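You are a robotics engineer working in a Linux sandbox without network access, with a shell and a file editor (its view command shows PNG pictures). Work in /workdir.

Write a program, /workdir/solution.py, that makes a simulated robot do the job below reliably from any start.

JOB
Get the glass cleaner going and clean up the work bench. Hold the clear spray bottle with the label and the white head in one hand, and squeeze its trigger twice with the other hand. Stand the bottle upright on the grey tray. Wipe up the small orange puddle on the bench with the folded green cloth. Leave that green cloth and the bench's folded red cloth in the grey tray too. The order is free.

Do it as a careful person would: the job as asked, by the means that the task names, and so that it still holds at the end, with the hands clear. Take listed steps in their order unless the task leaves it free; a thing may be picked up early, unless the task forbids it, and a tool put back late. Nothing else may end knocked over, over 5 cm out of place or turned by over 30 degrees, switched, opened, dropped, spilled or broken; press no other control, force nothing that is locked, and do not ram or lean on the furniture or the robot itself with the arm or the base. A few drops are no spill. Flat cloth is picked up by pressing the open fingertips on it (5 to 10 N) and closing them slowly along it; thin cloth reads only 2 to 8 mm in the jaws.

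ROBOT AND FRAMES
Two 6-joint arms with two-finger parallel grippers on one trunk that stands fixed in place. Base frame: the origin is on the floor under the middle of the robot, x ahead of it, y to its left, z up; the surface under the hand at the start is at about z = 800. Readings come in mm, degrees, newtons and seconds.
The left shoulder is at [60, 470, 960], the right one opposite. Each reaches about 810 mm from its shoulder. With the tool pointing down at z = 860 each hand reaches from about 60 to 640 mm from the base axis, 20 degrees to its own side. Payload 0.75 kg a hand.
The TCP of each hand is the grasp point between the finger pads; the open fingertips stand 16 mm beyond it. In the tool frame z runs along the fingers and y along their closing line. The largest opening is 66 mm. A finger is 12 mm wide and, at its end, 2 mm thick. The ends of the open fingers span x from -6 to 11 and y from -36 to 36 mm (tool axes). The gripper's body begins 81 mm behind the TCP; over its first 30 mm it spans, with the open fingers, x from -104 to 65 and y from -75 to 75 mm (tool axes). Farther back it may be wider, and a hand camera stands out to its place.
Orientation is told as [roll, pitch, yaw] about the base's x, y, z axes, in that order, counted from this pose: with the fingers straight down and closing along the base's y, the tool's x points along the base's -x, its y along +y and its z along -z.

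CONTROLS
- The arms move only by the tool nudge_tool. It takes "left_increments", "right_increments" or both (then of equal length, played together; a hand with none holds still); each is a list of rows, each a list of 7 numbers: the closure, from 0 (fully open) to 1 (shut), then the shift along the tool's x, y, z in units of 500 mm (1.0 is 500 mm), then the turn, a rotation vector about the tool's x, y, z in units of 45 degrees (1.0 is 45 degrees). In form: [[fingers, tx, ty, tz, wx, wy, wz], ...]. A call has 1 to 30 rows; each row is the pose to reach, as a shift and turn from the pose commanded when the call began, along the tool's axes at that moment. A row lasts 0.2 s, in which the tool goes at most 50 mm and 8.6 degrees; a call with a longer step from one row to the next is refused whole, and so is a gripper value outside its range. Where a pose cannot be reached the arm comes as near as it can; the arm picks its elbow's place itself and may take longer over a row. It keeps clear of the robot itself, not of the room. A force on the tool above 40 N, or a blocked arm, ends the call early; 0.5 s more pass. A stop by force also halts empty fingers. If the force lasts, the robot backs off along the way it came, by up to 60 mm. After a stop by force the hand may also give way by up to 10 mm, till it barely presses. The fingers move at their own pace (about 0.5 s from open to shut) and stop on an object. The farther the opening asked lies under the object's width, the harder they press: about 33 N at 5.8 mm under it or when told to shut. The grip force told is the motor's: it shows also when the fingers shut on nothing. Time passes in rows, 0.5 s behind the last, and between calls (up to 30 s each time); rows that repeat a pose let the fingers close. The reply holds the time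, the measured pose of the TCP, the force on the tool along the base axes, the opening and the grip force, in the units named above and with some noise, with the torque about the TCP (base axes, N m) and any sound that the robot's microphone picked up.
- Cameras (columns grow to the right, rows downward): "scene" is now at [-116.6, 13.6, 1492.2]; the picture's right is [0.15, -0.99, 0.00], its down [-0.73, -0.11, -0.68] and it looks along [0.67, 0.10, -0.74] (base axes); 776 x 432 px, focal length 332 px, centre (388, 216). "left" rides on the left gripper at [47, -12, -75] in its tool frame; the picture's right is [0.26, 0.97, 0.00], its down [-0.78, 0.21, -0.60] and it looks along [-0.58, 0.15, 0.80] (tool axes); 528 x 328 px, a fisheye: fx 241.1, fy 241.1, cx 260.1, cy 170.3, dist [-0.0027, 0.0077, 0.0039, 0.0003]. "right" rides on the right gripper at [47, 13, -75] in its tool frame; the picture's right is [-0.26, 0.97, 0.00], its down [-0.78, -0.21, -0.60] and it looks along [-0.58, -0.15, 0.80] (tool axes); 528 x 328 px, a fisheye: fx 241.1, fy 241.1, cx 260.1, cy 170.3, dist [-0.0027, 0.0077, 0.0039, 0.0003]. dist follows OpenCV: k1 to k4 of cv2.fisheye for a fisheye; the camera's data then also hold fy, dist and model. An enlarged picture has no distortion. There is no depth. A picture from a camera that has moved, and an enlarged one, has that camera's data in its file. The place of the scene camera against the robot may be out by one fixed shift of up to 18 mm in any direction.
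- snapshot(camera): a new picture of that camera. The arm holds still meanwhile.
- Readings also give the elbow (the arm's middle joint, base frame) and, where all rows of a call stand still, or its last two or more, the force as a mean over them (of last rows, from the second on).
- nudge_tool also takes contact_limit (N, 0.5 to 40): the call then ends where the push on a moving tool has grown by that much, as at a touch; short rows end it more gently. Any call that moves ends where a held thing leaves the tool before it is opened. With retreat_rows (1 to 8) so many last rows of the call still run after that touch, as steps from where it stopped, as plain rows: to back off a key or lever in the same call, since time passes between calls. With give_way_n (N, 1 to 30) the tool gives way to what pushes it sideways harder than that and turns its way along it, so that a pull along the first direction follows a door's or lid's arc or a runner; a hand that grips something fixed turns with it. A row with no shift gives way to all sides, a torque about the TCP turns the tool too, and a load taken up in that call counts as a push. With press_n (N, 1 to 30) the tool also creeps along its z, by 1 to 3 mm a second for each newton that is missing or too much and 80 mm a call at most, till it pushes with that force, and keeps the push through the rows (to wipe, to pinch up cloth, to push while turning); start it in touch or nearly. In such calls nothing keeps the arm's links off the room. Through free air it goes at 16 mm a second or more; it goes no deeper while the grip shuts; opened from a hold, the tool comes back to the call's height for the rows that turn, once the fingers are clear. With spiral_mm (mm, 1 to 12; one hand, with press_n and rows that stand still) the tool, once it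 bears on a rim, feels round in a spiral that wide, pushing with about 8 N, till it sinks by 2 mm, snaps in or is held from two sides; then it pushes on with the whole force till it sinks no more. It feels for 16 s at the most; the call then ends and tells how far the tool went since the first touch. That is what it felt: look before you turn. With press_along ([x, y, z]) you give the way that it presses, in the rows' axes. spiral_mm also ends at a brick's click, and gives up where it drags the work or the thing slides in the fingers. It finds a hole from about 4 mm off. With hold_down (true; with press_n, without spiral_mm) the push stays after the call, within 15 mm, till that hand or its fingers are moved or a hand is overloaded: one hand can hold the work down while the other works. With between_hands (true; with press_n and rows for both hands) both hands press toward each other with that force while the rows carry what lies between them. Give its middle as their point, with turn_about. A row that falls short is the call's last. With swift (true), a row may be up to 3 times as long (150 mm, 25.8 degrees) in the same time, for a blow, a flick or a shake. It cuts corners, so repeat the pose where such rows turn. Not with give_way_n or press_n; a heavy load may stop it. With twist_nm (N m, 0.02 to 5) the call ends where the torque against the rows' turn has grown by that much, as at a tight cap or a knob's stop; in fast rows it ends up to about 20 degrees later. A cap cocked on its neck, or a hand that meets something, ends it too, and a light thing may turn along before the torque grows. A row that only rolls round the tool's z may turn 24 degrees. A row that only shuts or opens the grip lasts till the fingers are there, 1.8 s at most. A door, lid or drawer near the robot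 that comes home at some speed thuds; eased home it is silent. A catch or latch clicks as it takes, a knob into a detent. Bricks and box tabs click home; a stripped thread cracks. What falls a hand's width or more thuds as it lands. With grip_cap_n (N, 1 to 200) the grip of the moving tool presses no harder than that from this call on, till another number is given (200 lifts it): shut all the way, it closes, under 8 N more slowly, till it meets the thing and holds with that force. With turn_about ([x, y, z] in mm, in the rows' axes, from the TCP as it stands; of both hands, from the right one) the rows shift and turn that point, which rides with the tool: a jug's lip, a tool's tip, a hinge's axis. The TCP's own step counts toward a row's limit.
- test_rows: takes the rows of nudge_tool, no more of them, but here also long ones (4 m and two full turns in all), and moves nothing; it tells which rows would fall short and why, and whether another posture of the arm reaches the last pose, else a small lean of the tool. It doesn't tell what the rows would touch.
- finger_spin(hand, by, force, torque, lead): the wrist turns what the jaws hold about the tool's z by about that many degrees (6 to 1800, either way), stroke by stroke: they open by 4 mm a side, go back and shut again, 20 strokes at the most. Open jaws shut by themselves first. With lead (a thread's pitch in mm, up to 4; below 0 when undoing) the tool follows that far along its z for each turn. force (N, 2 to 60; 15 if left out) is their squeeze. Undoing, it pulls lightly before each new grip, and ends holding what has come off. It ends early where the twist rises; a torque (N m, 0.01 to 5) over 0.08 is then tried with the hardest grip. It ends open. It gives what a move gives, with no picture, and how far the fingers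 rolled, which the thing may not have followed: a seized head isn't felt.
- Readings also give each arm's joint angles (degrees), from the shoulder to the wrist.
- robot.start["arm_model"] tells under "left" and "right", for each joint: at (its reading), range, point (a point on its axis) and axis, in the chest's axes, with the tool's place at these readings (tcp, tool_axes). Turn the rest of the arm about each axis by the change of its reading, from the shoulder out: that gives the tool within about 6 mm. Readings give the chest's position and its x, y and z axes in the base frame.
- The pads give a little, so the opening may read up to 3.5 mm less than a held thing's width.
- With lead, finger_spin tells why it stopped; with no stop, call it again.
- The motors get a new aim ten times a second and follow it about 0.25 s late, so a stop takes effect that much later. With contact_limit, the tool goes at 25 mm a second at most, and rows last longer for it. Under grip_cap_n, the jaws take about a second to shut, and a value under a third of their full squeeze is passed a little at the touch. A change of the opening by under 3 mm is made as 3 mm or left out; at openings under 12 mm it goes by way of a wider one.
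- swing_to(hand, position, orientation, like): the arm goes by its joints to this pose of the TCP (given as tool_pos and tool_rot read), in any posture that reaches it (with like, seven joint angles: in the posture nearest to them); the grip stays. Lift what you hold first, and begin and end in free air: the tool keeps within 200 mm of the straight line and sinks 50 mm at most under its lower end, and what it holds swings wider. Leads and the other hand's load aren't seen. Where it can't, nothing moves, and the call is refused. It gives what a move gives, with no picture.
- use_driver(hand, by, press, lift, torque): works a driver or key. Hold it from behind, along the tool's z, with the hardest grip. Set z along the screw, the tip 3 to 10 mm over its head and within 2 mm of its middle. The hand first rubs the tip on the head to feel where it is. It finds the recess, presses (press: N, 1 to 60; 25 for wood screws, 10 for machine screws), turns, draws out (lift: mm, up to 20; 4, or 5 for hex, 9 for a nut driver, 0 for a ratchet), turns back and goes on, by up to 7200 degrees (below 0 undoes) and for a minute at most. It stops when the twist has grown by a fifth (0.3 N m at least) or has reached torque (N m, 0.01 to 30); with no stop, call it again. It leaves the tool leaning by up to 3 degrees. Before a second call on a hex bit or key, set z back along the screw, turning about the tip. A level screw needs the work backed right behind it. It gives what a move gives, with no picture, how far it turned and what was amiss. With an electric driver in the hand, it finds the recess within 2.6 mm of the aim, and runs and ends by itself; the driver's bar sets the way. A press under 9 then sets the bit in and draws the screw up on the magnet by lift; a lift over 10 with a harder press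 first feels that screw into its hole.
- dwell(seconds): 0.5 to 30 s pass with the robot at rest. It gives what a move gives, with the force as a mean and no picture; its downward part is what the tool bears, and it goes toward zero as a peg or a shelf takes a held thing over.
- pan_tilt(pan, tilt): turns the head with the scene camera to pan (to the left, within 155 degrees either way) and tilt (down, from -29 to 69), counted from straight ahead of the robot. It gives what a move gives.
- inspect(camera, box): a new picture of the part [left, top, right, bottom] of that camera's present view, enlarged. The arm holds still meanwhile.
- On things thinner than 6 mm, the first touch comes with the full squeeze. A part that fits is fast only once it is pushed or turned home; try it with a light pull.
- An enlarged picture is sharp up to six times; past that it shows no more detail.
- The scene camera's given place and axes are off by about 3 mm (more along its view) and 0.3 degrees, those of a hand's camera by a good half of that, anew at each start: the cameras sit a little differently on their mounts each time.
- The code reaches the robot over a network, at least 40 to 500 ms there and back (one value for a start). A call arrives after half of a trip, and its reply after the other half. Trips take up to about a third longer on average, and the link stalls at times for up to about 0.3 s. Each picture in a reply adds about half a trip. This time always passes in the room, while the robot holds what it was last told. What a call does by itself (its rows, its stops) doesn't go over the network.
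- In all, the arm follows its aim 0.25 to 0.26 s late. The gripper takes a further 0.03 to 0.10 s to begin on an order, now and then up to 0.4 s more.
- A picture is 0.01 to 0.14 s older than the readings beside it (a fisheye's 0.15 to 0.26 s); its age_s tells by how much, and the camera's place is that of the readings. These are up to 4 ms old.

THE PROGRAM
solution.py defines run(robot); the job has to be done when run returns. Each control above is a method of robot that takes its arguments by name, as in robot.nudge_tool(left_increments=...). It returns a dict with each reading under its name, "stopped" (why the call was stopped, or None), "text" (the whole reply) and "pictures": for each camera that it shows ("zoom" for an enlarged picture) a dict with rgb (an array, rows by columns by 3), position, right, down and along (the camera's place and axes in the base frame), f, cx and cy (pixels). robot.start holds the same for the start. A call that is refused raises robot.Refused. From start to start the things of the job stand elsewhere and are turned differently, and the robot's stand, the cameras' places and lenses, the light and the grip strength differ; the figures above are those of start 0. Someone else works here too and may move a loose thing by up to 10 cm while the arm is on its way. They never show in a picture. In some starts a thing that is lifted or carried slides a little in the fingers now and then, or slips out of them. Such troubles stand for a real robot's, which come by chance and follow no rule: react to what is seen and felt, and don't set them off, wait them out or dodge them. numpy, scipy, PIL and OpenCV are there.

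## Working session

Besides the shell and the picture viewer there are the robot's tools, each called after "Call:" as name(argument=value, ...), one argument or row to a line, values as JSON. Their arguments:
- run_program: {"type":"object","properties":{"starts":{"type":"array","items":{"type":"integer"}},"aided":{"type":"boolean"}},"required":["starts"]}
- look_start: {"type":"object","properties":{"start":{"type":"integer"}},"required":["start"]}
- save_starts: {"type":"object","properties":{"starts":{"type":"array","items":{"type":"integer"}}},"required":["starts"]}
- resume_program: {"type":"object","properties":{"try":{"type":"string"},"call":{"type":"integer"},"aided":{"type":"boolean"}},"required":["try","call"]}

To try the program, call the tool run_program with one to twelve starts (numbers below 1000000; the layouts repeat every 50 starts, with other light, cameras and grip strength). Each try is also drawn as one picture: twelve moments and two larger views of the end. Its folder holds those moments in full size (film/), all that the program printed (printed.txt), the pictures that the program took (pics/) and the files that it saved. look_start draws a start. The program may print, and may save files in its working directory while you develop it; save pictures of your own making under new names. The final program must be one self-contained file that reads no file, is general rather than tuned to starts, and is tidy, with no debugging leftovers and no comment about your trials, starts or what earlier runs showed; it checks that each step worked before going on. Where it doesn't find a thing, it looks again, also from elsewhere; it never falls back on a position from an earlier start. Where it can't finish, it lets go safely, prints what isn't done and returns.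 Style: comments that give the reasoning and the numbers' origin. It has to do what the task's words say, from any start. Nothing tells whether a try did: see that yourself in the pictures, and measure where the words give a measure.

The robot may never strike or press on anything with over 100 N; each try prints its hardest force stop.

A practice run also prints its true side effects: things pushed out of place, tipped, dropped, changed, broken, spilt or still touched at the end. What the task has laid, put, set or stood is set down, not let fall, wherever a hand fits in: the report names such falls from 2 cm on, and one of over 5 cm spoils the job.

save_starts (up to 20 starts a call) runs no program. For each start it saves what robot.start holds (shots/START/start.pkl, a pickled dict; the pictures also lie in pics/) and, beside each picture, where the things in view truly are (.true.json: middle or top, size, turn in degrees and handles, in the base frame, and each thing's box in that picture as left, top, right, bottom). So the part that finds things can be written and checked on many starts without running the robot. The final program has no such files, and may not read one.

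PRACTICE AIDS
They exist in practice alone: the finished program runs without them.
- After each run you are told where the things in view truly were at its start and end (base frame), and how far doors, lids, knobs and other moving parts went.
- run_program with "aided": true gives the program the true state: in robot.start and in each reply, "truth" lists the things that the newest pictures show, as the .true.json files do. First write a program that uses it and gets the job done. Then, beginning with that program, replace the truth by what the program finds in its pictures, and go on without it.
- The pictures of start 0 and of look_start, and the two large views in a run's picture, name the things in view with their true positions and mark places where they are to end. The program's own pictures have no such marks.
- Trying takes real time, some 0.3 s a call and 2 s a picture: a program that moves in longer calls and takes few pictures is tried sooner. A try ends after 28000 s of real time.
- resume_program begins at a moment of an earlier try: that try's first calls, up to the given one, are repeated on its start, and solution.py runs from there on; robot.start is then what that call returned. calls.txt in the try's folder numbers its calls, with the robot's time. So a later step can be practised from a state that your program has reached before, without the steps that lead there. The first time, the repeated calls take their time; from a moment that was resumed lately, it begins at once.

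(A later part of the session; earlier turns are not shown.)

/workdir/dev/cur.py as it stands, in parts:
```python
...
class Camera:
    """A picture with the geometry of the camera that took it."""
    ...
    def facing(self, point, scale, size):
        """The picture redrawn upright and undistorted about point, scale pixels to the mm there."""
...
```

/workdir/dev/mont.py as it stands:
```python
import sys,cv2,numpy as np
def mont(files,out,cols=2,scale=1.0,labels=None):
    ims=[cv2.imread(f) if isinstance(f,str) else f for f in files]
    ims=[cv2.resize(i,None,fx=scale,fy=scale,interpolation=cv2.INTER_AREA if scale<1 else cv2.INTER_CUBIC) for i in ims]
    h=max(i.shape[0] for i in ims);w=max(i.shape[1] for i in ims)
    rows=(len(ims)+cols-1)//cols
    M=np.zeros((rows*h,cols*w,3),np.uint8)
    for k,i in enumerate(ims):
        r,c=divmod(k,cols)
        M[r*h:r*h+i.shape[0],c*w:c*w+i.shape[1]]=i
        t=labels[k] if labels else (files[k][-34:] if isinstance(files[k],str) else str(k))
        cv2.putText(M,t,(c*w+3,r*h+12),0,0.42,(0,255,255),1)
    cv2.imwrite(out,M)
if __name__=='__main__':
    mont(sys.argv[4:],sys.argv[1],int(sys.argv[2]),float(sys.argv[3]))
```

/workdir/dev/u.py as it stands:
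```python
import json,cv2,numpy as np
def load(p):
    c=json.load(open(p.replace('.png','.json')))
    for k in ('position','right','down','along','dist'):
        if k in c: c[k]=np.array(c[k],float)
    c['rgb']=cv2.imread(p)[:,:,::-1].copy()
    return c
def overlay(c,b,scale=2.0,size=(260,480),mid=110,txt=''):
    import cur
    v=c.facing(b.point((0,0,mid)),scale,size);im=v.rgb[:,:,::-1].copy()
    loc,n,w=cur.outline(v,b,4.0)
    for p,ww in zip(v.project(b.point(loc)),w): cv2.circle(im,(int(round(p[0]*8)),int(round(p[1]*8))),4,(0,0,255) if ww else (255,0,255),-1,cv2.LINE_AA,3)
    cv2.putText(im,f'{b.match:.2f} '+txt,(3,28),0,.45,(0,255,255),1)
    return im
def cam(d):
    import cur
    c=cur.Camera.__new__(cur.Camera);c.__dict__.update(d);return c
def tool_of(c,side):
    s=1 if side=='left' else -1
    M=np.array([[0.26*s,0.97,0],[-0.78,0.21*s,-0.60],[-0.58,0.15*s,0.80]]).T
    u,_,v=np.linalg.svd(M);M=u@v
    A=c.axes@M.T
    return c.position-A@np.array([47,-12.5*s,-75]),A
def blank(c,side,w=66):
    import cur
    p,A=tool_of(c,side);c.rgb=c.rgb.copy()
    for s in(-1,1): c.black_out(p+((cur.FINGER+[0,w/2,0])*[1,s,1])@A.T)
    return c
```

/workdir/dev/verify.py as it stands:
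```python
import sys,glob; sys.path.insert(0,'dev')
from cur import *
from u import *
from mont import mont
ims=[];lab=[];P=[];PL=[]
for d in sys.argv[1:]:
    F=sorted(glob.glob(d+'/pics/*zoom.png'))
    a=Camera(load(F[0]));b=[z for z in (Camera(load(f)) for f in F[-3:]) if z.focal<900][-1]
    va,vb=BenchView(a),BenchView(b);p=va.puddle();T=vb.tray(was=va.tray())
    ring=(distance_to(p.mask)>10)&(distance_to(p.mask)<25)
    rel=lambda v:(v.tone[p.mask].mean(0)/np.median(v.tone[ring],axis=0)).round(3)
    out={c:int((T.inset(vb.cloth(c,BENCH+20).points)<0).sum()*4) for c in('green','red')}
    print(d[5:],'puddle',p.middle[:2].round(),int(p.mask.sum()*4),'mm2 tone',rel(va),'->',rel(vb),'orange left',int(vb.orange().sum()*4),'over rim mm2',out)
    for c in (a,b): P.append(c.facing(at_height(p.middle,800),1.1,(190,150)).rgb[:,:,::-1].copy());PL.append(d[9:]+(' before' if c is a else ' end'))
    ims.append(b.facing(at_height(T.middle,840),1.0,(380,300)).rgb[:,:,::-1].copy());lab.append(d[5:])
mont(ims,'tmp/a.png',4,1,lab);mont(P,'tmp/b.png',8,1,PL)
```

View /workdir/tmp/a.png

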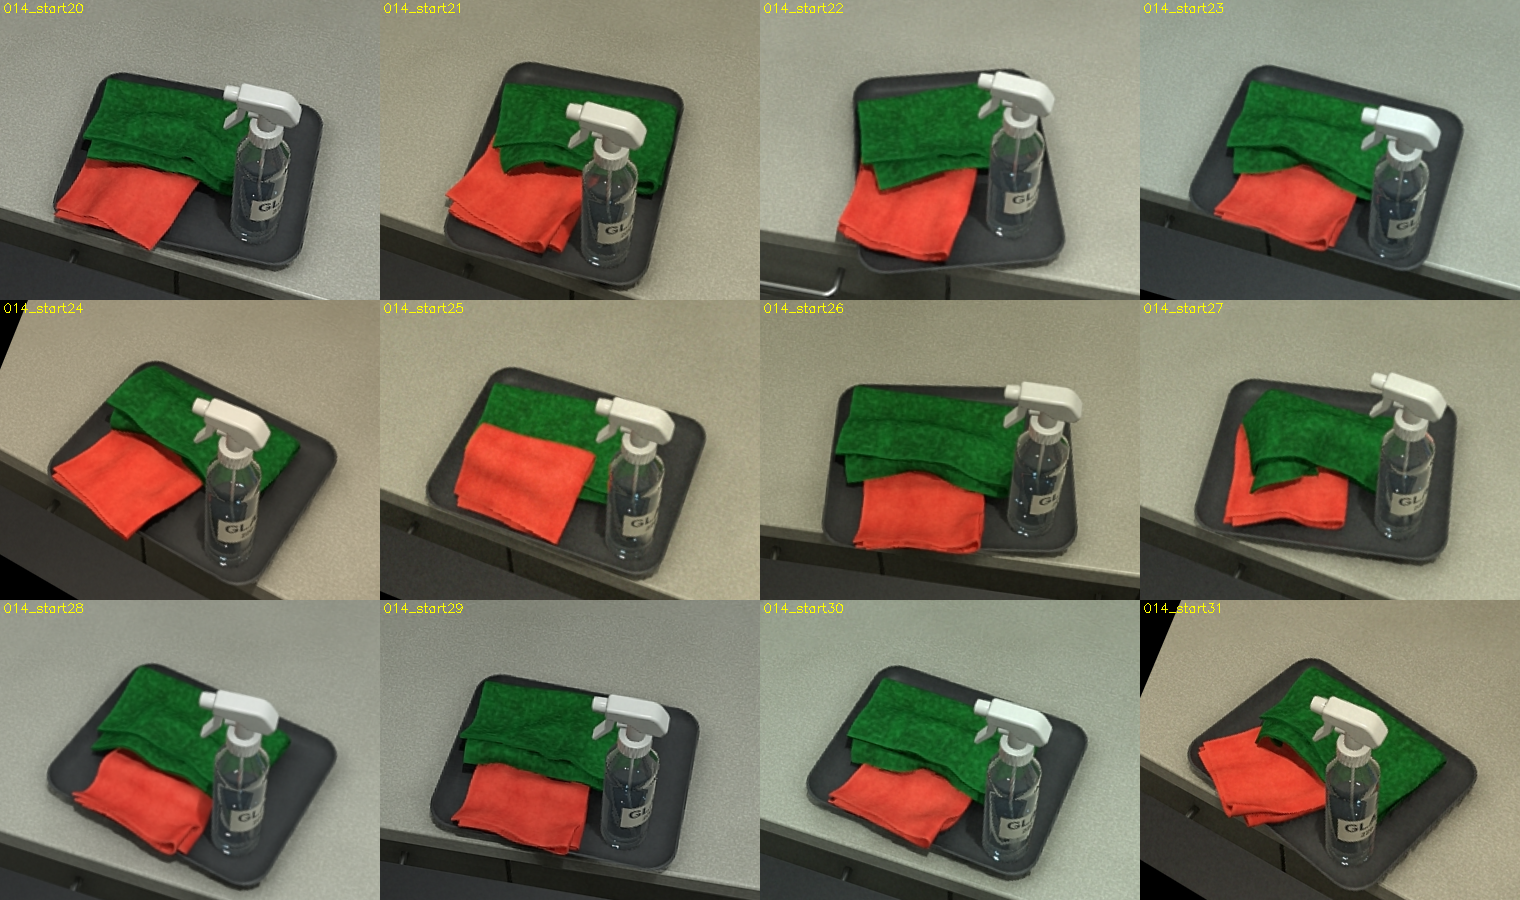

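View /workdir/tmp/b.png

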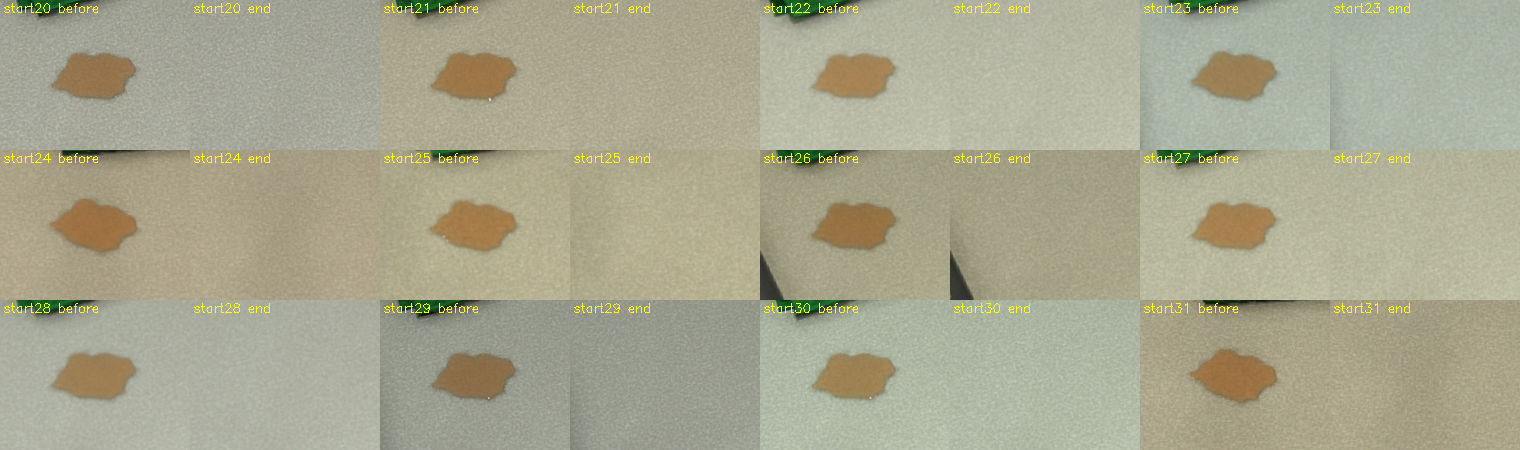

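```bash
cd /workdir; cmp solution.py runs/014_start20/solution.py && echo same; python3 - <<'EOF'
import pickle,glob,sys
for d in sorted(glob.glob('/workdir/runs/01[13]_*')):
    o=[];last=0
    for n,name,k,r in pickle.load(open(d+'/log.pkl','rb')):
        T=[t['now'] for t in r.get('truth',[]) if t['name']=='labelled spray trigger']
        if T and abs(T[0]-last)>3: last=T[0];o.append(round(last))
        if 'click' in str(r.get('heard','')): o.append('click')
    print(d[-12:],*o)
sys.path.insert(0,'dev')
from cur import *
from u import *
from mont import mont
d='runs/014_start25';S=sorted(glob.glob(d+'/pics/*scene.png'))[1:]
ims=[Camera(load(f'{d}/pics/{int(s[-13:-10])+1:03d}_zoom.png')).facing(np.array([340,130,820.]),0.7,(380,240)).rgb[:,:,::-1].copy() for s in S]
mont(ims,'tmp/a.png',3,1)
EOF
```

```text
same
/011_start52 22 click 0 22 click 0
/011_start59 22 click 0 22 click 0
/011_start60 22 click 0 22 click 0
/011_start62 22 click 0 22 click 0
/011_start63 22 click 0 22 click 0
/011_start64 22 click 0 22 click 0
/011_start66 22 click 0 22 click 0
/011_start69 22 click 0 22 click 0
013_start150 22 click 0 22 click 0
013_start152 22 click 0 22 click 0
013_start153 22 click 0 22 click 0
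013_start154 22 click 0 22 click 0
013_start155 22 click 0 22 click 0
013_start157 22 click 0 22 click 0
013_start158 22 click 0 22 click 0
013_start160 22 click 0 22 click 0
```

View /workdir/tmp/a.png

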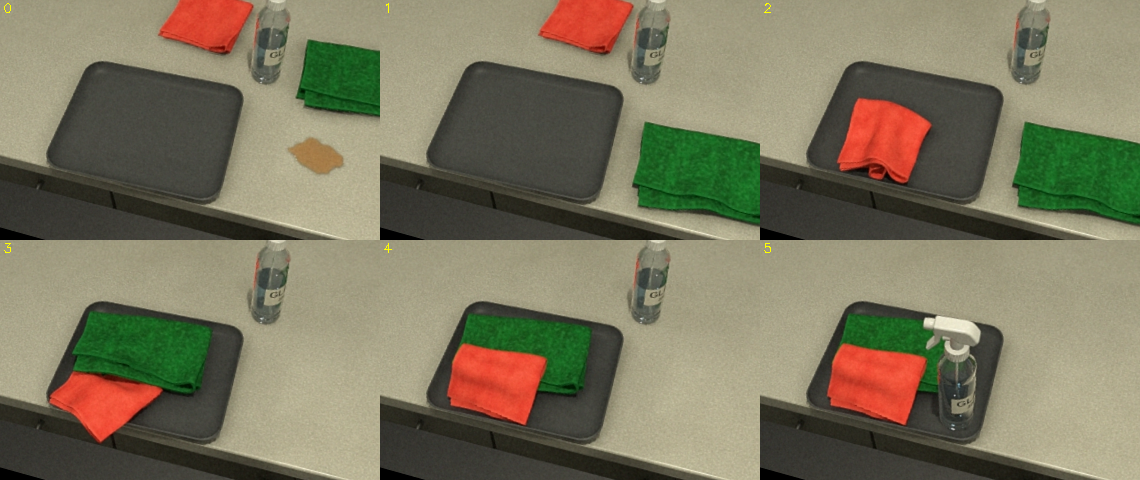

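Call:
run_program(
  starts=[32,33,34,35,36,37,38,39,40,41,42,43],
)

```text
start 32: the program ran to its end; ended at 265 s after 163 calls; force stops 0; side effects: none; picture: runs/015_start32/film.png
truly, at the start (base frame, mm): labelled spray bottle middle [480.0, 0.0, 882.0], turned -90.0 degrees; labelled spray trigger middle [480.0, 25.0, 974.0], turned to -0.0 degrees (shut 0.0, open 22.0); tray middle [376.0, 204.0, 808.0], turned 84.0 degrees; cleaning cloth middle [504.0, -153.0, 809.0], its own corners [[445.0, -54.0, 802.0], [444.0, -70.0, 807.0], [429.0, -69.0, 810.0], [454.0, -58.0, 816.0]], 29% lying open; cleaning cloth middle [569.0, 119.0, 806.0], its own corners [[516.0, 191.0, 802.0], [512.0, 180.0, 802.0], [512.0, 182.0, 806.0], [521.0, 189.0, 807.0]], 27% lying open; labelled spray head middle [480.0, 6.0, 906.0], turned -90.0 degrees; top left drawer middle [440.0, 385.0, 667.0], slid to 0.0 (shut 0.0, open 400.0)
truly, at the end (base frame, mm): labelled spray bottle middle [312.0, 134.0, 886.0], turned -90.0 degrees; labelled spray trigger middle [312.0, 159.0, 978.0], turned to -0.0 degrees (shut 0.0, open 22.0); tray middle [376.0, 204.0, 808.0], turned 84.0 degrees; cleaning cloth middle [416.0, 216.0, 825.0], its own corners [[393.0, 280.0, 820.0], [405.0, 277.0, 821.0], [392.0, 302.0, 812.0], [379.0, 316.0, 831.0]], 24% lying open; cleaning cloth middle [340.0, 250.0, 811.0], its own corners [[310.0, 332.0, 809.0], [300.0, 321.0, 807.0], [301.0, 324.0, 810.0], [314.0, 330.0, 811.0]], 26% lying open; labelled spray head middle [312.0, 140.0, 910.0], turned -90.0 degrees
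truly, parts that move: labelled spray trigger turns from 0 (shut) to 22 (open) degrees: -0 at the start, -0 to 22 on the way, -0 at the end; top left drawer slides from 0 (shut) to 400 (open) mm: 0 at the start, 0 to 0 on the way, 0 at the end; hand wash bottle pump slides from 0 (shut) to 13 (open) mm: -0 at the start, -0 to -0 on the way, -0 at the end; right cupboard door turns from 0 (shut) to 95 (open) degrees: 0 at the start, 0 to 0 on the way, 0 at the end; left cupboard door turns from 0 (shut) to 95 (open) degrees: 0 at the start, 0 to 0 on the way, 0 at the end; top right drawer slides from 0 (shut) to 400 (open) mm: 0 at the start, 0 to 0 on the way, 0 at the end
All steps are done.

start 33: the program ran to its end; ended at 282 s after 167 calls; force stops 0; side effects: none; picture: runs/015_start33/film.png
truly, at the start (base frame, mm): labelled spray bottle middle [480.0, -50.0, 882.0], turned -90.0 degrees; labelled spray trigger middle [480.0, -25.0, 974.0], turned to -0.0 degrees (shut 0.0, open 22.0); tray middle [353.0, 144.0, 808.0], turned -4.0 degrees; cleaning cloth middle [504.0, -203.0, 809.0], its own corners [[445.0, -104.0, 802.0], [444.0, -120.0, 807.0], [429.0, -119.0, 810.0], [454.0, -108.0, 816.0]], 29% lying open; cleaning cloth middle [569.0, 69.0, 806.0], its own corners [[516.0, 141.0, 802.0], [512.0, 130.0, 802.0], [512.0, 132.0, 806.0], [521.0, 139.0, 807.0]], 27% lying open; labelled spray head middle [480.0, -44.0, 906.0], turned -90.0 degrees; top left drawer middle [440.0, 335.0, 667.0], slid to 0.0 (shut 0.0, open 400.0); squeegee middle [640.0, 440.0, 812.0], turned -2.0 degrees
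truly, at the end (base frame, mm): labelled spray bottle middle [270.0, 98.0, 886.0], turned -88.0 degrees; labelled spray trigger middle [269.0, 123.0, 978.0], turned to -0.0 degrees (shut 0.0, open 22.0); tray middle [353.0, 144.0, 808.0], turned -4.0 degrees; cleaning cloth middle [390.0, 141.0, 822.0], its own corners [[365.0, 158.0, 816.0], [339.0, 196.0, 815.0], [322.0, 223.0, 826.0], [352.0, 236.0, 827.0]], 25% lying open; cleaning cloth middle [330.0, 188.0, 811.0], its own corners [[289.0, 257.0, 827.0], [282.0, 252.0, 823.0], [284.0, 255.0, 829.0], [297.0, 260.0, 836.0]], 26% lying open; labelled spray head middle [270.0, 104.0, 910.0], turned -88.0 degrees
truly, parts that move: labelled spray trigger turns from 0 (shut) to 22 (open) degrees: -0 at the start, -0 to 22 on the way, -0 at the end; top left drawer slides from 0 (shut) to 400 (open) mm: 0 at the start, 0 to 0 on the way, 0 at the end; hand wash bottle pump slides from 0 (shut) to 13 (open) mm: -0 at the start, -0 to -0 on the way, -0 at the end; right cupboard door turns from 0 (shut) to 95 (open) degrees: 0 at the start, 0 to 0 on the way, 0 at the end; left cupboard door turns from 0 (shut) to 95 (open) degrees: 0 at the start, 0 to 0 on the way, 0 at the end; top right drawer slides from 0 (shut) to 400 (open) mm: 0 at the start, 0 to 0 on the way, 0 at the end
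All steps are done.

start 34: the program ran to its end; ended at 254 s after 169 calls; force stops 0; side effects: none; picture: runs/015_start34/film.png
truly, at the start (base frame, mm): labelled spray bottle middle [530.0, -100.0, 882.0], turned -90.0 degrees; labelled spray trigger middle [530.0, -75.0, 974.0], turned to -0.0 degrees (shut 0.0, open 22.0); tray middle [392.0, 107.0, 808.0], turned -17.0 degrees; cleaning cloth middle [554.0, -253.0, 809.0], its own corners [[495.0, -154.0, 802.0], [494.0, -170.0, 807.0], [479.0, -169.0, 810.0], [504.0, -158.0, 816.0]], 29% lying open; cleaning cloth middle [619.0, 19.0, 806.0], its own corners [[566.0, 90.0, 802.0], [562.0, 80.0, 802.0], [562.0, 82.0, 806.0], [571.0, 89.0, 807.0]], 27% lying open; labelled spray head middle [530.0, -94.0, 906.0], turned -90.0 degrees; top left drawer middle [490.0, 285.0, 667.0], slid to 0.0 (shut 0.0, open 400.0)
truly, at the end (base frame, mm): labelled spray bottle middle [308.0, 87.0, 886.0], turned -92.0 degrees; labelled spray trigger middle [309.0, 112.0, 978.0], turned to -0.0 degrees (shut 0.0, open 22.0); tray middle [392.0, 107.0, 808.0], turned -17.0 degrees; cleaning cloth middle [440.0, 92.0, 816.0], its own corners [[447.0, 166.0, 814.0], [409.0, 178.0, 837.0], [399.0, 188.0, 846.0], [425.0, 193.0, 841.0]], 27% lying open; cleaning cloth middle [362.0, 184.0, 821.0], its own corners [[315.0, 239.0, 820.0], [306.0, 229.0, 822.0], [304.0, 232.0, 825.0], [314.0, 239.0, 823.0]], 20% lying open; labelled spray head middle [309.0, 93.0, 910.0], turned -92.0 degrees
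truly, parts that move: labelled spray trigger turns from 0 (shut) to 22 (open) degrees: -0 at the start, -0 to 22 on the way, -0 at the end; top left drawer slides from 0 (shut) to 400 (open) mm: 0 at the start, 0 to 0 on the way, 0 at the end; hand wash bottle pump slides from 0 (shut) to 13 (open) mm: -0 at the start, -0 to -0 on the way, -0 at the end; right cupboard door turns from 0 (shut) to 95 (open) degrees: 0 at the start, 0 to 0 on the way, 0 at the end; left cupboard door turns from 0 (shut) to 95 (open) degrees: 0 at the start, 0 to 0 on the way, 0 at the end; top right drawer slides from 0 (shut) to 400 (open) mm: 0 at the start, 0 to 0 on the way, 0 at the end; middle left drawer slides from 0 (shut) to 400 (open) mm: 0 at the start, 0 to 0 on the way, 0 at the end
All steps are done.

start 35: the program ran to its end; ended at 243 s after 165 calls; force stops 0; side effects: none; picture: runs/015_start35/film.png
truly, at the start (base frame, mm): labelled spray bottle middle [480.0, 50.0, 882.0], turned -90.0 degrees; labelled spray trigger middle [480.0, 75.0, 974.0], turned to -0.0 degrees (shut 0.0, open 22.0); tray middle [337.0, 252.0, 808.0], turned 179.0 degrees; cleaning cloth middle [504.0, -103.0, 809.0], its own corners [[445.0, -4.0, 802.0], [444.0, -20.0, 807.0], [429.0, -19.0, 810.0], [454.0, -8.0, 816.0]], 29% lying open; cleaning cloth middle [569.0, 169.0, 806.0], its own corners [[516.0, 241.0, 802.0], [512.0, 230.0, 802.0], [512.0, 232.0, 806.0], [521.0, 239.0, 807.0]], 27% lying open; labelled spray head middle [480.0, 56.0, 906.0], turned -90.0 degrees; top left drawer middle [440.0, 435.0, 667.0], slid to 0.0 (shut 0.0, open 400.0)
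truly, at the end (base frame, mm): labelled spray bottle middle [254.0, 201.0, 886.0], turned -87.0 degrees; labelled spray trigger middle [252.0, 226.0, 978.0], turned to -0.0 degrees (shut 0.0, open 22.0); tray middle [337.0, 252.0, 808.0], turned 179.0 degrees; cleaning cloth middle [373.0, 245.0, 820.0], its own corners [[350.0, 286.0, 814.0], [312.0, 316.0, 815.0], [302.0, 321.0, 817.0], [328.0, 334.0, 819.0]], 26% lying open; cleaning cloth middle [304.0, 285.0, 811.0], its own corners [[272.0, 362.0, 826.0], [263.0, 355.0, 819.0], [263.0, 355.0, 823.0], [273.0, 359.0, 828.0]], 26% lying open; labelled spray head middle [253.0, 207.0, 910.0], turned -87.0 degrees
truly, parts that move: labelled spray trigger turns from 0 (shut) to 22 (open) degrees: -0 at the start, -0 to 22 on the way, -0 at the end; top left drawer slides from 0 (shut) to 400 (open) mm: 0 at the start, 0 to 0 on the way, 0 at the end; hand wash bottle pump slides from 0 (shut) to 13 (open) mm: -0 at the start, -0 to -0 on the way, -0 at the end; right cupboard door turns from 0 (shut) to 95 (open) degrees: 0 at the start, 0 to 0 on the way, 0 at the end; left cupboard door turns from 0 (shut) to 95 (open) degrees: 0 at the start, 0 to 0 on the way, 0 at the end; top right drawer slides from 0 (shut) to 400 (open) mm: 0 at the start, 0 to 0 on the way, 0 at the end
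All steps are done.

start 36: the program ran to its end; ended at 263 s after 170 calls; force stops 0; side effects: none; picture: runs/015_start36/film.png
truly, at the start (base frame, mm): labelled spray bottle middle [480.0, -50.0, 882.0], turned -90.0 degrees; labelled spray trigger middle [480.0, -25.0, 974.0], turned to -0.0 degrees (shut 0.0, open 22.0); tray middle [363.0, 165.0, 808.0], turned 87.0 degrees; cleaning cloth middle [504.0, -203.0, 809.0], its own corners [[445.0, -104.0, 802.0], [444.0, -120.0, 807.0], [429.0, -119.0, 810.0], [454.0, -108.0, 816.0]], 29% lying open; cleaning cloth middle [569.0, 69.0, 806.0], its own corners [[516.0, 141.0, 802.0], [512.0, 130.0, 802.0], [512.0, 132.0, 806.0], [521.0, 139.0, 807.0]], 27% lying open; labelled spray head middle [480.0, -44.0, 906.0], turned -90.0 degrees
truly, at the end (base frame, mm): labelled spray bottle middle [297.0, 88.0, 886.0], turned -91.0 degrees; labelled spray trigger middle [298.0, 113.0, 978.0], turned to -0.0 degrees (shut 0.0, open 22.0); tray middle [363.0, 165.0, 808.0], turned 87.0 degrees; cleaning cloth middle [391.0, 188.0, 823.0], its own corners [[386.0, 239.0, 817.0], [342.0, 259.0, 811.0], [332.0, 268.0, 808.0], [351.0, 280.0, 822.0]], 24% lying open; cleaning cloth middle [321.0, 188.0, 812.0], its own corners [[270.0, 256.0, 816.0], [265.0, 245.0, 818.0], [264.0, 247.0, 822.0], [272.0, 256.0, 819.0]], 26% lying open; labelled spray head middle [297.0, 94.0, 910.0], turned -91.0 degrees
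truly, parts that move: labelled spray trigger turns from 0 (shut) to 22 (open) degrees: -0 at the start, -0 to 22 on the way, -0 at the end; hand wash bottle pump slides from 0 (shut) to 13 (open) mm: -0 at the start, -0 to -0 on the way, -0 at the end; right cupboard door turns from 0 (shut) to 95 (open) degrees: 0 at the start, 0 to 0 on the way, 0 at the end; left cupboard door turns from 0 (shut) to 95 (open) degrees: 0 at the start, 0 to 0 on the way, 0 at the end; top right drawer slides from 0 (shut) to 400 (open) mm: 0 at the start, 0 to 0 on the way, 0 at the end; top left drawer slides from 0 (shut) to 400 (open) mm: 0 at the start, 0 to 0 on the way, 0 at the end
All steps are done.

start 37: the program ran to its end; ended at 286 s after 168 calls; force stops 0; side effects: none; picture: runs/015_start37/film.png
truly, at the start (base frame, mm): labelled spray bottle middle [480.0, 0.0, 882.0], turned -90.0 degrees; labelled spray trigger middle [480.0, 25.0, 974.0], turned to -0.0 degrees (shut 0.0, open 22.0); tray middle [315.0, 242.0, 808.0], turned 95.0 degrees; cleaning cloth middle [504.0, -153.0, 809.0], its own corners [[445.0, -54.0, 802.0], [444.0, -70.0, 807.0], [429.0, -69.0, 810.0], [454.0, -58.0, 816.0]], 29% lying open; cleaning cloth middle [569.0, 119.0, 806.0], its own corners [[516.0, 191.0, 802.0], [512.0, 180.0, 802.0], [512.0, 182.0, 806.0], [521.0, 189.0, 807.0]], 27% lying open; labelled spray head middle [480.0, 6.0, 906.0], turned -90.0 degrees
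truly, at the end (base frame, mm): labelled spray bottle middle [262.0, 156.0, 886.0], turned -84.0 degrees; labelled spray trigger middle [259.0, 181.0, 978.0], turned to -0.0 degrees (shut 0.0, open 22.0); tray middle [315.0, 242.0, 808.0], turned 95.0 degrees; cleaning cloth middle [331.0, 271.0, 826.0], its own corners [[321.0, 310.0, 815.0], [269.0, 334.0, 815.0], [257.0, 340.0, 817.0], [280.0, 358.0, 832.0]], 23% lying open; cleaning cloth middle [279.0, 302.0, 811.0], its own corners [[220.0, 361.0, 823.0], [215.0, 355.0, 816.0], [214.0, 355.0, 818.0], [224.0, 364.0, 824.0]], 26% lying open; labelled spray head middle [261.0, 162.0, 910.0], turned -84.0 degrees
truly, parts that move: labelled spray trigger turns from 0 (shut) to 22 (open) degrees: -0 at the start, -0 to 22 on the way, -0 at the end; hand wash bottle pump slides from 0 (shut) to 13 (open) mm: -0 at the start, -0 to -0 on the way, -0 at the end; right cupboard door turns from 0 (shut) to 95 (open) degrees: 0 at the start, 0 to 0 on the way, 0 at the end; left cupboard door turns from 0 (shut) to 95 (open) degrees: 0 at the start, 0 to 0 on the way, 0 at the end; top right drawer slides from 0 (shut) to 400 (open) mm: 0 at the start, 0 to 0 on the way, 0 at the end; top left drawer slides from 0 (shut) to 400 (open) mm: 0 at the start, 0 to 0 on the way, 0 at the end
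All steps are done.

start 38: the program ran to its end; ended at 241 s after 165 calls; force stops 0; side effects: none; picture: runs/015_start38/film.png
truly, at the start (base frame, mm): labelled spray bottle middle [480.0, 50.0, 882.0], turned -90.0 degrees; labelled spray trigger middle [480.0, 75.0, 974.0], turned to -0.0 degrees (shut 0.0, open 22.0); tray middle [317.0, 225.0, 808.0], turned 86.0 degrees; cleaning cloth middle [504.0, -103.0, 809.0], its own corners [[445.0, -4.0, 802.0], [444.0, -20.0, 807.0], [429.0, -19.0, 810.0], [454.0, -8.0, 816.0]], 29% lying open; cleaning cloth middle [569.0, 169.0, 806.0], its own corners [[516.0, 241.0, 802.0], [512.0, 230.0, 802.0], [512.0, 232.0, 806.0], [521.0, 239.0, 807.0]], 27% lying open; labelled spray head middle [480.0, 56.0, 906.0], turned -90.0 degrees; top left drawer middle [440.0, 435.0, 667.0], slid to 0.0 (shut 0.0, open 400.0)
truly, at the end (base frame, mm): labelled spray bottle middle [258.0, 148.0, 886.0], turned -88.0 degrees; labelled spray trigger middle [257.0, 173.0, 978.0], turned to -0.0 degrees (shut 0.0, open 22.0); tray middle [317.0, 225.0, 808.0], turned 86.0 degrees; cleaning cloth middle [347.0, 233.0, 832.0], its own corners [[342.0, 273.0, 815.0], [312.0, 283.0, 816.0], [301.0, 294.0, 815.0], [309.0, 324.0, 824.0]], 19% lying open; cleaning cloth middle [299.0, 237.0, 811.0], its own corners [[245.0, 302.0, 805.0], [241.0, 297.0, 807.0], [242.0, 299.0, 810.0], [252.0, 308.0, 811.0]], 26% lying open; labelled spray head middle [257.0, 153.0, 910.0], turned -88.0 degrees
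truly, parts that move: labelled spray trigger turns from 0 (shut) to 22 (open) degrees: -0 at the start, -0 to 22 on the way, -0 at the end; top left drawer slides from 0 (shut) to 400 (open) mm: 0 at the start, 0 to 0 on the way, 0 at the end; hand wash bottle pump slides from 0 (shut) to 13 (open) mm: -0 at the start, -0 to -0 on the way, -0 at the end; right cupboard door turns from 0 (shut) to 95 (open) degrees: 0 at the start, 0 to 0 on the way, 0 at the end; left cupboard door turns from 0 (shut) to 95 (open) degrees: 0 at the start, 0 to 0 on the way, 0 at the end; top right drawer slides from 0 (shut) to 400 (open) mm: 0 at the start, 0 to 0 on the way, 0 at the end
All steps are done.

start 39: the program ran to its end; ended at 425 s after 235 calls; force stops 0; side effects: none; picture: runs/015_start39/film.png
truly, at the start (base frame, mm): labelled spray bottle middle [480.0, -50.0, 882.0], turned -90.0 degrees; labelled spray trigger middle [480.0, -25.0, 974.0], turned to -0.0 degrees (shut 0.0, open 22.0); tray middle [322.0, 49.0, 808.0], turned 85.0 degrees; cleaning cloth middle [504.0, -203.0, 809.0], its own corners [[445.0, -104.0, 802.0], [444.0, -120.0, 807.0], [429.0, -119.0, 810.0], [454.0, -108.0, 816.0]], 29% lying open; cleaning cloth middle [569.0, 69.0, 806.0], its own corners [[516.0, 141.0, 802.0], [512.0, 130.0, 802.0], [512.0, 132.0, 806.0], [521.0, 139.0, 807.0]], 27% lying open; labelled spray head middle [480.0, -44.0, 906.0], turned -90.0 degrees; hand mirror middle [810.0, -180.0, 806.0], turned -86.0 degrees
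truly, at the end (base frame, mm): labelled spray bottle middle [259.0, -15.0, 886.0], turned -88.0 degrees; labelled spray trigger middle [258.0, 10.0, 978.0], turned to -0.0 degrees (shut 0.0, open 22.0); tray middle [322.0, 49.0, 808.0], turned 85.0 degrees; cleaning cloth middle [349.0, 75.0, 830.0], its own corners [[331.0, 157.0, 812.0], [324.0, 143.0, 818.0], [313.0, 152.0, 817.0], [297.0, 155.0, 852.0]], 19% lying open; cleaning cloth middle [298.0, 96.0, 813.0], its own corners [[365.0, 168.0, 815.0], [365.0, 164.0, 806.0], [223.0, 135.0, 841.0], [230.0, 152.0, 834.0]], 30% lying open
truly, parts that move: labelled spray trigger turns from 0 (shut) to 22 (open) degrees: -0 at the start, -0 to 22 on the way, -0 at the end; hand wash bottle pump slides from 0 (shut) to 13 (open) mm: -0 at the start, -0 to -0 on the way, -0 at the end; right cupboard door turns from 0 (shut) to 95 (open) degrees: 0 at the start, 0 to 0 on the way, 0 at the end; left cupboard door turns from 0 (shut) to 95 (open) degrees: 0 at the start, 0 to 0 on the way, 0 at the end; top right drawer slides from 0 (shut) to 400 (open) mm: 0 at the start, 0 to 0 on the way, 0 at the end; top left drawer slides from 0 (shut) to 400 (open) mm: 0 at the start, 0 to 0 on the way, 0 at the end
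wiping up the puddle: there is no room or reach to get to the puddle
wiping up the puddle: there is no room or reach to get to the puddle
All steps are done.

start 40: the program ran to its end; ended at 241 s after 170 calls; force stops 0; side effects: none; picture: runs/015_start40/film.png
truly, at the start (base frame, mm): labelled spray bottle middle [480.0, -50.0, 882.0], turned -90.0 degrees; labelled spray trigger middle [480.0, -25.0, 974.0], turned to -0.0 degrees (shut 0.0, open 22.0); tray middle [334.0, 66.0, 808.0], turned -93.0 degrees; cleaning cloth middle [504.0, -203.0, 809.0], its own corners [[445.0, -104.0, 802.0], [444.0, -120.0, 807.0], [429.0, -119.0, 810.0], [454.0, -108.0, 816.0]], 29% lying open; cleaning cloth middle [569.0, 69.0, 806.0], its own corners [[516.0, 141.0, 802.0], [512.0, 130.0, 802.0], [512.0, 132.0, 806.0], [521.0, 139.0, 807.0]], 27% lying open; labelled spray head middle [480.0, -44.0, 906.0], turned -90.0 degrees
truly, at the end (base frame, mm): labelled spray bottle middle [279.0, -6.0, 886.0], turned -94.0 degrees; labelled spray trigger middle [281.0, 19.0, 978.0], turned to -0.0 degrees (shut 0.0, open 22.0); tray middle [334.0, 66.0, 808.0], turned -93.0 degrees; cleaning cloth middle [367.0, 82.0, 829.0], its own corners [[346.0, 168.0, 806.0], [334.0, 156.0, 814.0], [326.0, 161.0, 809.0], [314.0, 171.0, 842.0]], 21% lying open; cleaning cloth middle [319.0, 88.0, 810.0], its own corners [[256.0, 150.0, 806.0], [255.0, 139.0, 807.0], [254.0, 142.0, 810.0], [264.0, 152.0, 811.0]], 27% lying open
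truly, parts that move: labelled spray trigger turns from 0 (shut) to 22 (open) degrees: -0 at the start, -0 to 22 on the way, -0 at the end; hand wash bottle pump slides from 0 (shut) to 13 (open) mm: -0 at the start, -0 to -0 on the way, -0 at the end; right cupboard door turns from 0 (shut) to 95 (open) degrees: 0 at the start, 0 to 0 on the way, 0 at the end; left cupboard door turns from 0 (shut) to 95 (open) degrees: 0 at the start, 0 to 0 on the way, 0 at the end; top right drawer slides from 0 (shut) to 400 (open) mm: 0 at the start, 0 to 0 on the way, 0 at the end; top left drawer slides from 0 (shut) to 400 (open) mm: 0 at the start, 0 to 0 on the way, 0 at the end
All steps are done.

start 41: the program ran to its end; ended at 319 s after 167 calls; force stops 0; side effects: none; picture: runs/015_start41/film.png
truly, at the start (base frame, mm): labelled spray bottle middle [480.0, -50.0, 882.0], turned -90.0 degrees; labelled spray trigger middle [480.0, -25.0, 974.0], turned to -0.0 degrees (shut 0.0, open 22.0); tray middle [346.0, 145.0, 808.0], turned -171.0 degrees; cleaning cloth middle [504.0, -203.0, 809.0], its own corners [[445.0, -104.0, 802.0], [444.0, -120.0, 807.0], [429.0, -119.0, 810.0], [454.0, -108.0, 816.0]], 29% lying open; cleaning cloth middle [569.0, 69.0, 806.0], its own corners [[516.0, 141.0, 802.0], [512.0, 130.0, 802.0], [512.0, 132.0, 806.0], [521.0, 139.0, 807.0]], 27% lying open; labelled spray head middle [480.0, -44.0, 906.0], turned -90.0 degrees; top left drawer middle [440.0, 335.0, 667.0], slid to 0.0 (shut 0.0, open 400.0); squeegee middle [640.0, 440.0, 812.0], turned -2.0 degrees
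truly, at the end (base frame, mm): labelled spray bottle middle [270.0, 75.0, 886.0], turned -89.0 degrees; labelled spray trigger middle [270.0, 100.0, 978.0], turned to -0.0 degrees (shut 0.0, open 22.0); tray middle [346.0, 145.0, 808.0], turned -171.0 degrees; cleaning cloth middle [390.0, 139.0, 825.0], its own corners [[367.0, 167.0, 814.0], [371.0, 169.0, 819.0], [351.0, 179.0, 815.0], [329.0, 222.0, 824.0]], 24% lying open; cleaning cloth middle [335.0, 169.0, 810.0], its own corners [[270.0, 228.0, 809.0], [267.0, 216.0, 807.0], [267.0, 220.0, 810.0], [275.0, 229.0, 812.0]], 26% lying open; labelled spray head middle [270.0, 81.0, 910.0], turned -89.0 degrees
truly, parts that move: labelled spray trigger turns from 0 (shut) to 22 (open) degrees: -0 at the start, -0 to 22 on the way, -0 at the end; top left drawer slides from 0 (shut) to 400 (open) mm: 0 at the start, 0 to 0 on the way, 0 at the end; hand wash bottle pump slides from 0 (shut) to 13 (open) mm: -0 at the start, -0 to -0 on the way, -0 at the end; right cupboard door turns from 0 (shut) to 95 (open) degrees: 0 at the start, 0 to 0 on the way, 0 at the end; left cupboard door turns from 0 (shut) to 95 (open) degrees: 0 at the start, 0 to 0 on the way, 0 at the end; top right drawer slides from 0 (shut) to 400 (open) mm: 0 at the start, 0 to 0 on the way, 0 at the end
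All steps are done.

start 42: the program ran to its end; ended at 269 s after 166 calls; force stops 0; side effects: none; picture: runs/015_start42/film.png
truly, at the start (base frame, mm): labelled spray bottle middle [480.0, 50.0, 882.0], turned -90.0 degrees; labelled spray trigger middle [480.0, 75.0, 974.0], turned to -0.0 degrees (shut 0.0, open 22.0); tray middle [361.0, 233.0, 808.0], turned -4.0 degrees; cleaning cloth middle [504.0, -103.0, 809.0], its own corners [[445.0, -4.0, 802.0], [444.0, -20.0, 807.0], [429.0, -19.0, 810.0], [454.0, -8.0, 816.0]], 29% lying open; cleaning cloth middle [569.0, 169.0, 806.0], its own corners [[516.0, 241.0, 802.0], [512.0, 230.0, 802.0], [512.0, 232.0, 806.0], [521.0, 239.0, 807.0]], 27% lying open; labelled spray head middle [480.0, 56.0, 906.0], turned -90.0 degrees; top left drawer middle [440.0, 435.0, 667.0], slid to 0.0 (shut 0.0, open 400.0); squeegee middle [640.0, 540.0, 812.0], turned -2.0 degrees
truly, at the end (base frame, mm): labelled spray bottle middle [280.0, 183.0, 886.0], turned -87.0 degrees; labelled spray trigger middle [279.0, 208.0, 978.0], turned to -0.0 degrees (shut 0.0, open 22.0); tray middle [361.0, 233.0, 808.0], turned -4.0 degrees; cleaning cloth middle [399.0, 220.0, 822.0], its own corners [[350.0, 236.0, 816.0], [339.0, 291.0, 815.0], [324.0, 296.0, 818.0], [352.0, 309.0, 817.0]], 25% lying open; cleaning cloth middle [330.0, 267.0, 812.0], its own corners [[294.0, 340.0, 820.0], [290.0, 337.0, 819.0], [289.0, 339.0, 822.0], [300.0, 344.0, 827.0]], 26% lying open; labelled spray head middle [280.0, 189.0, 910.0], turned -87.0 degrees
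truly, parts that move: labelled spray trigger turns from 0 (shut) to 22 (open) degrees: -0 at the start, -0 to 22 on the way, -0 at the end; top left drawer slides from 0 (shut) to 400 (open) mm: 0 at the start, 0 to 0 on the way, 0 at the end; hand wash bottle pump slides from 0 (shut) to 13 (open) mm: -0 at the start, -0 to -0 on the way, -0 at the end; right cupboard door turns from 0 (shut) to 95 (open) degrees: 0 at the start, 0 to 0 on the way, 0 at the end; left cupboard door turns from 0 (shut) to 95 (open) degrees: 0 at the start, 0 to 0 on the way, 0 at the end; top right drawer slides from 0 (shut) to 400 (open) mm: 0 at the start, 0 to 0 on the way, 0 at the end
All steps are done.

start 43: the program ran to its end; ended at 287 s after 169 calls; force stops 0; side effects: none; picture: runs/015_start43/film.png
truly, at the start (base frame, mm): labelled spray bottle middle [480.0, -50.0, 882.0], turned -90.0 degrees; labelled spray trigger middle [480.0, -25.0, 974.0], turned to -0.0 degrees (shut 0.0, open 22.0); tray middle [328.0, 195.0, 808.0], turned 98.0 degrees; cleaning cloth middle [504.0, -203.0, 809.0], its own corners [[445.0, -104.0, 802.0], [444.0, -120.0, 807.0], [429.0, -119.0, 810.0], [454.0, -108.0, 816.0]], 29% lying open; cleaning cloth middle [569.0, 69.0, 806.0], its own corners [[516.0, 141.0, 802.0], [512.0, 130.0, 802.0], [512.0, 132.0, 806.0], [521.0, 139.0, 807.0]], 27% lying open; labelled spray head middle [480.0, -44.0, 906.0], turned -90.0 degrees; top left drawer middle [440.0, 335.0, 667.0], slid to 0.0 (shut 0.0, open 400.0); squeegee middle [640.0, 440.0, 812.0], turned -2.0 degrees
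truly, at the end (base frame, mm): labelled spray bottle middle [284.0, 105.0, 886.0], turned -93.0 degrees; labelled spray trigger middle [286.0, 130.0, 978.0], turned to -0.0 degrees (shut 0.0, open 22.0); tray middle [328.0, 195.0, 808.0], turned 98.0 degrees; cleaning cloth middle [352.0, 211.0, 822.0], its own corners [[325.0, 264.0, 816.0], [284.0, 269.0, 824.0], [268.0, 275.0, 824.0], [290.0, 289.0, 823.0]], 25% lying open; cleaning cloth middle [278.0, 208.0, 814.0], its own corners [[219.0, 264.0, 815.0], [216.0, 253.0, 819.0], [215.0, 256.0, 822.0], [220.0, 266.0, 819.0]], 23% lying open; labelled spray head middle [285.0, 111.0, 910.0], turned -93.0 degrees
truly, parts that move: labelled spray trigger turns from 0 (shut) to 22 (open) degrees: -0 at the start, -0 to 22 on the way, -0 at the end; top left drawer slides from 0 (shut) to 400 (open) mm: 0 at the start, 0 to 0 on the way, 0 at the end; hand wash bottle pump slides from 0 (shut) to 13 (open) mm: -0 at the start, -0 to -0 on the way, -0 at the end; right cupboard door turns from 0 (shut) to 95 (open) degrees: 0 at the start, 0 to 0 on the way, 0 at the end; left cupboard door turns from 0 (shut) to 95 (open) degrees: 0 at the start, 0 to 0 on the way, 0 at the end; top right drawer slides from 0 (shut) to 400 (open) mm: 0 at the start, 0 to 0 on the way, 0 at the end
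All steps are done.
```

```bash
cd /workdir; rm -f tmp/a.png tmp/b.png; python3 dev/verify.py runs/015_* | cut -c5-; cat > dev/surveys.py <<'EOF'
import glob,sys
sys.path.insert(0,'dev')
from cur import *
from u import *
from mont import mont
d=sys.argv[1];S=sorted(glob.glob(d+'/pics/*scene.png'))[1:]
ims=[Camera(load(f'{d}/pics/{int(s[-13:-10])+1:03d}_zoom.png')).facing(np.array([380,float(sys.argv[2]),820.]),0.65,(380,240)).rgb[:,:,::-1].copy() for s in S]
mont(ims,'tmp/c.png',4,1)
EOF
python3 dev/surveys.py runs/015_start39 -60
```

```text
start32 puddle [ 342. -107.] 2428 mm2 tone [0.905 0.718 0.528] -> [0.999 0.999 0.999] orange left 0 over rim mm2 {'green': 4, 'red': 0}
start33 puddle [ 341. -147.] 2416 mm2 tone [0.899 0.706 0.512] -> [0.998 0.997 0.997] orange left 0 over rim mm2 {'green': 0, 'red': 188}
start34 puddle [ 389. -206.] 2424 mm2 tone [0.901 0.714 0.525] -> [0.998 0.998 0.998] orange left 0 over rim mm2 {'green': 0, 'red': 532}
start35 puddle [338. -59.] 2452 mm2 tone [0.913 0.712 0.524] -> [1.006 1.006 1.007] orange left 0 over rim mm2 {'green': 0, 'red': 72}
start36 puddle [ 338. -147.] 2388 mm2 tone [0.903 0.721 0.533] -> [0.998 0.999 0.999] orange left 0 over rim mm2 {'green': 0, 'red': 0}
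start37 puddle [337. -98.] 2404 mm2 tone [0.904 0.72  0.524] -> [0.996 0.995 0.995] orange left 0 over rim mm2 {'green': 0, 'red': 0}
start38 puddle [347. -52.] 2492 mm2 tone [0.911 0.711 0.523] -> [1.01  1.008 1.008] orange left 0 over rim mm2 {'green': 0, 'red': 0}
start39 puddle [ 338. -151.] 1768 mm2 tone [0.891 0.734 0.563] -> [0.996 0.997 0.996] orange left 0 over rim mm2 {'green': 1096, 'red': 0}
start40 puddle [ 341. -147.] 2376 mm2 tone [0.903 0.715 0.533] -> [1. 1. 1.] orange left 0 over rim mm2 {'green': 0, 'red': 0}
start41 puddle [ 346. -143.] 2444 mm2 tone [0.9   0.709 0.527] -> [0.998 0.997 0.997] orange left 8 over rim mm2 {'green': 60, 'red': 0}
start42 puddle [342. -52.] 2456 mm2 tone [0.911 0.716 0.529] -> [1.008 1.008 1.008] orange left 0 over rim mm2 {'green': 0, 'red': 60}
start43 puddle [ 341. -150.] 2376 mm2 tone [0.901 0.713 0.522] -> [0.998 0.998 0.997] orange left 0 over rim mm2 {'green': 0, 'red': 0}
```

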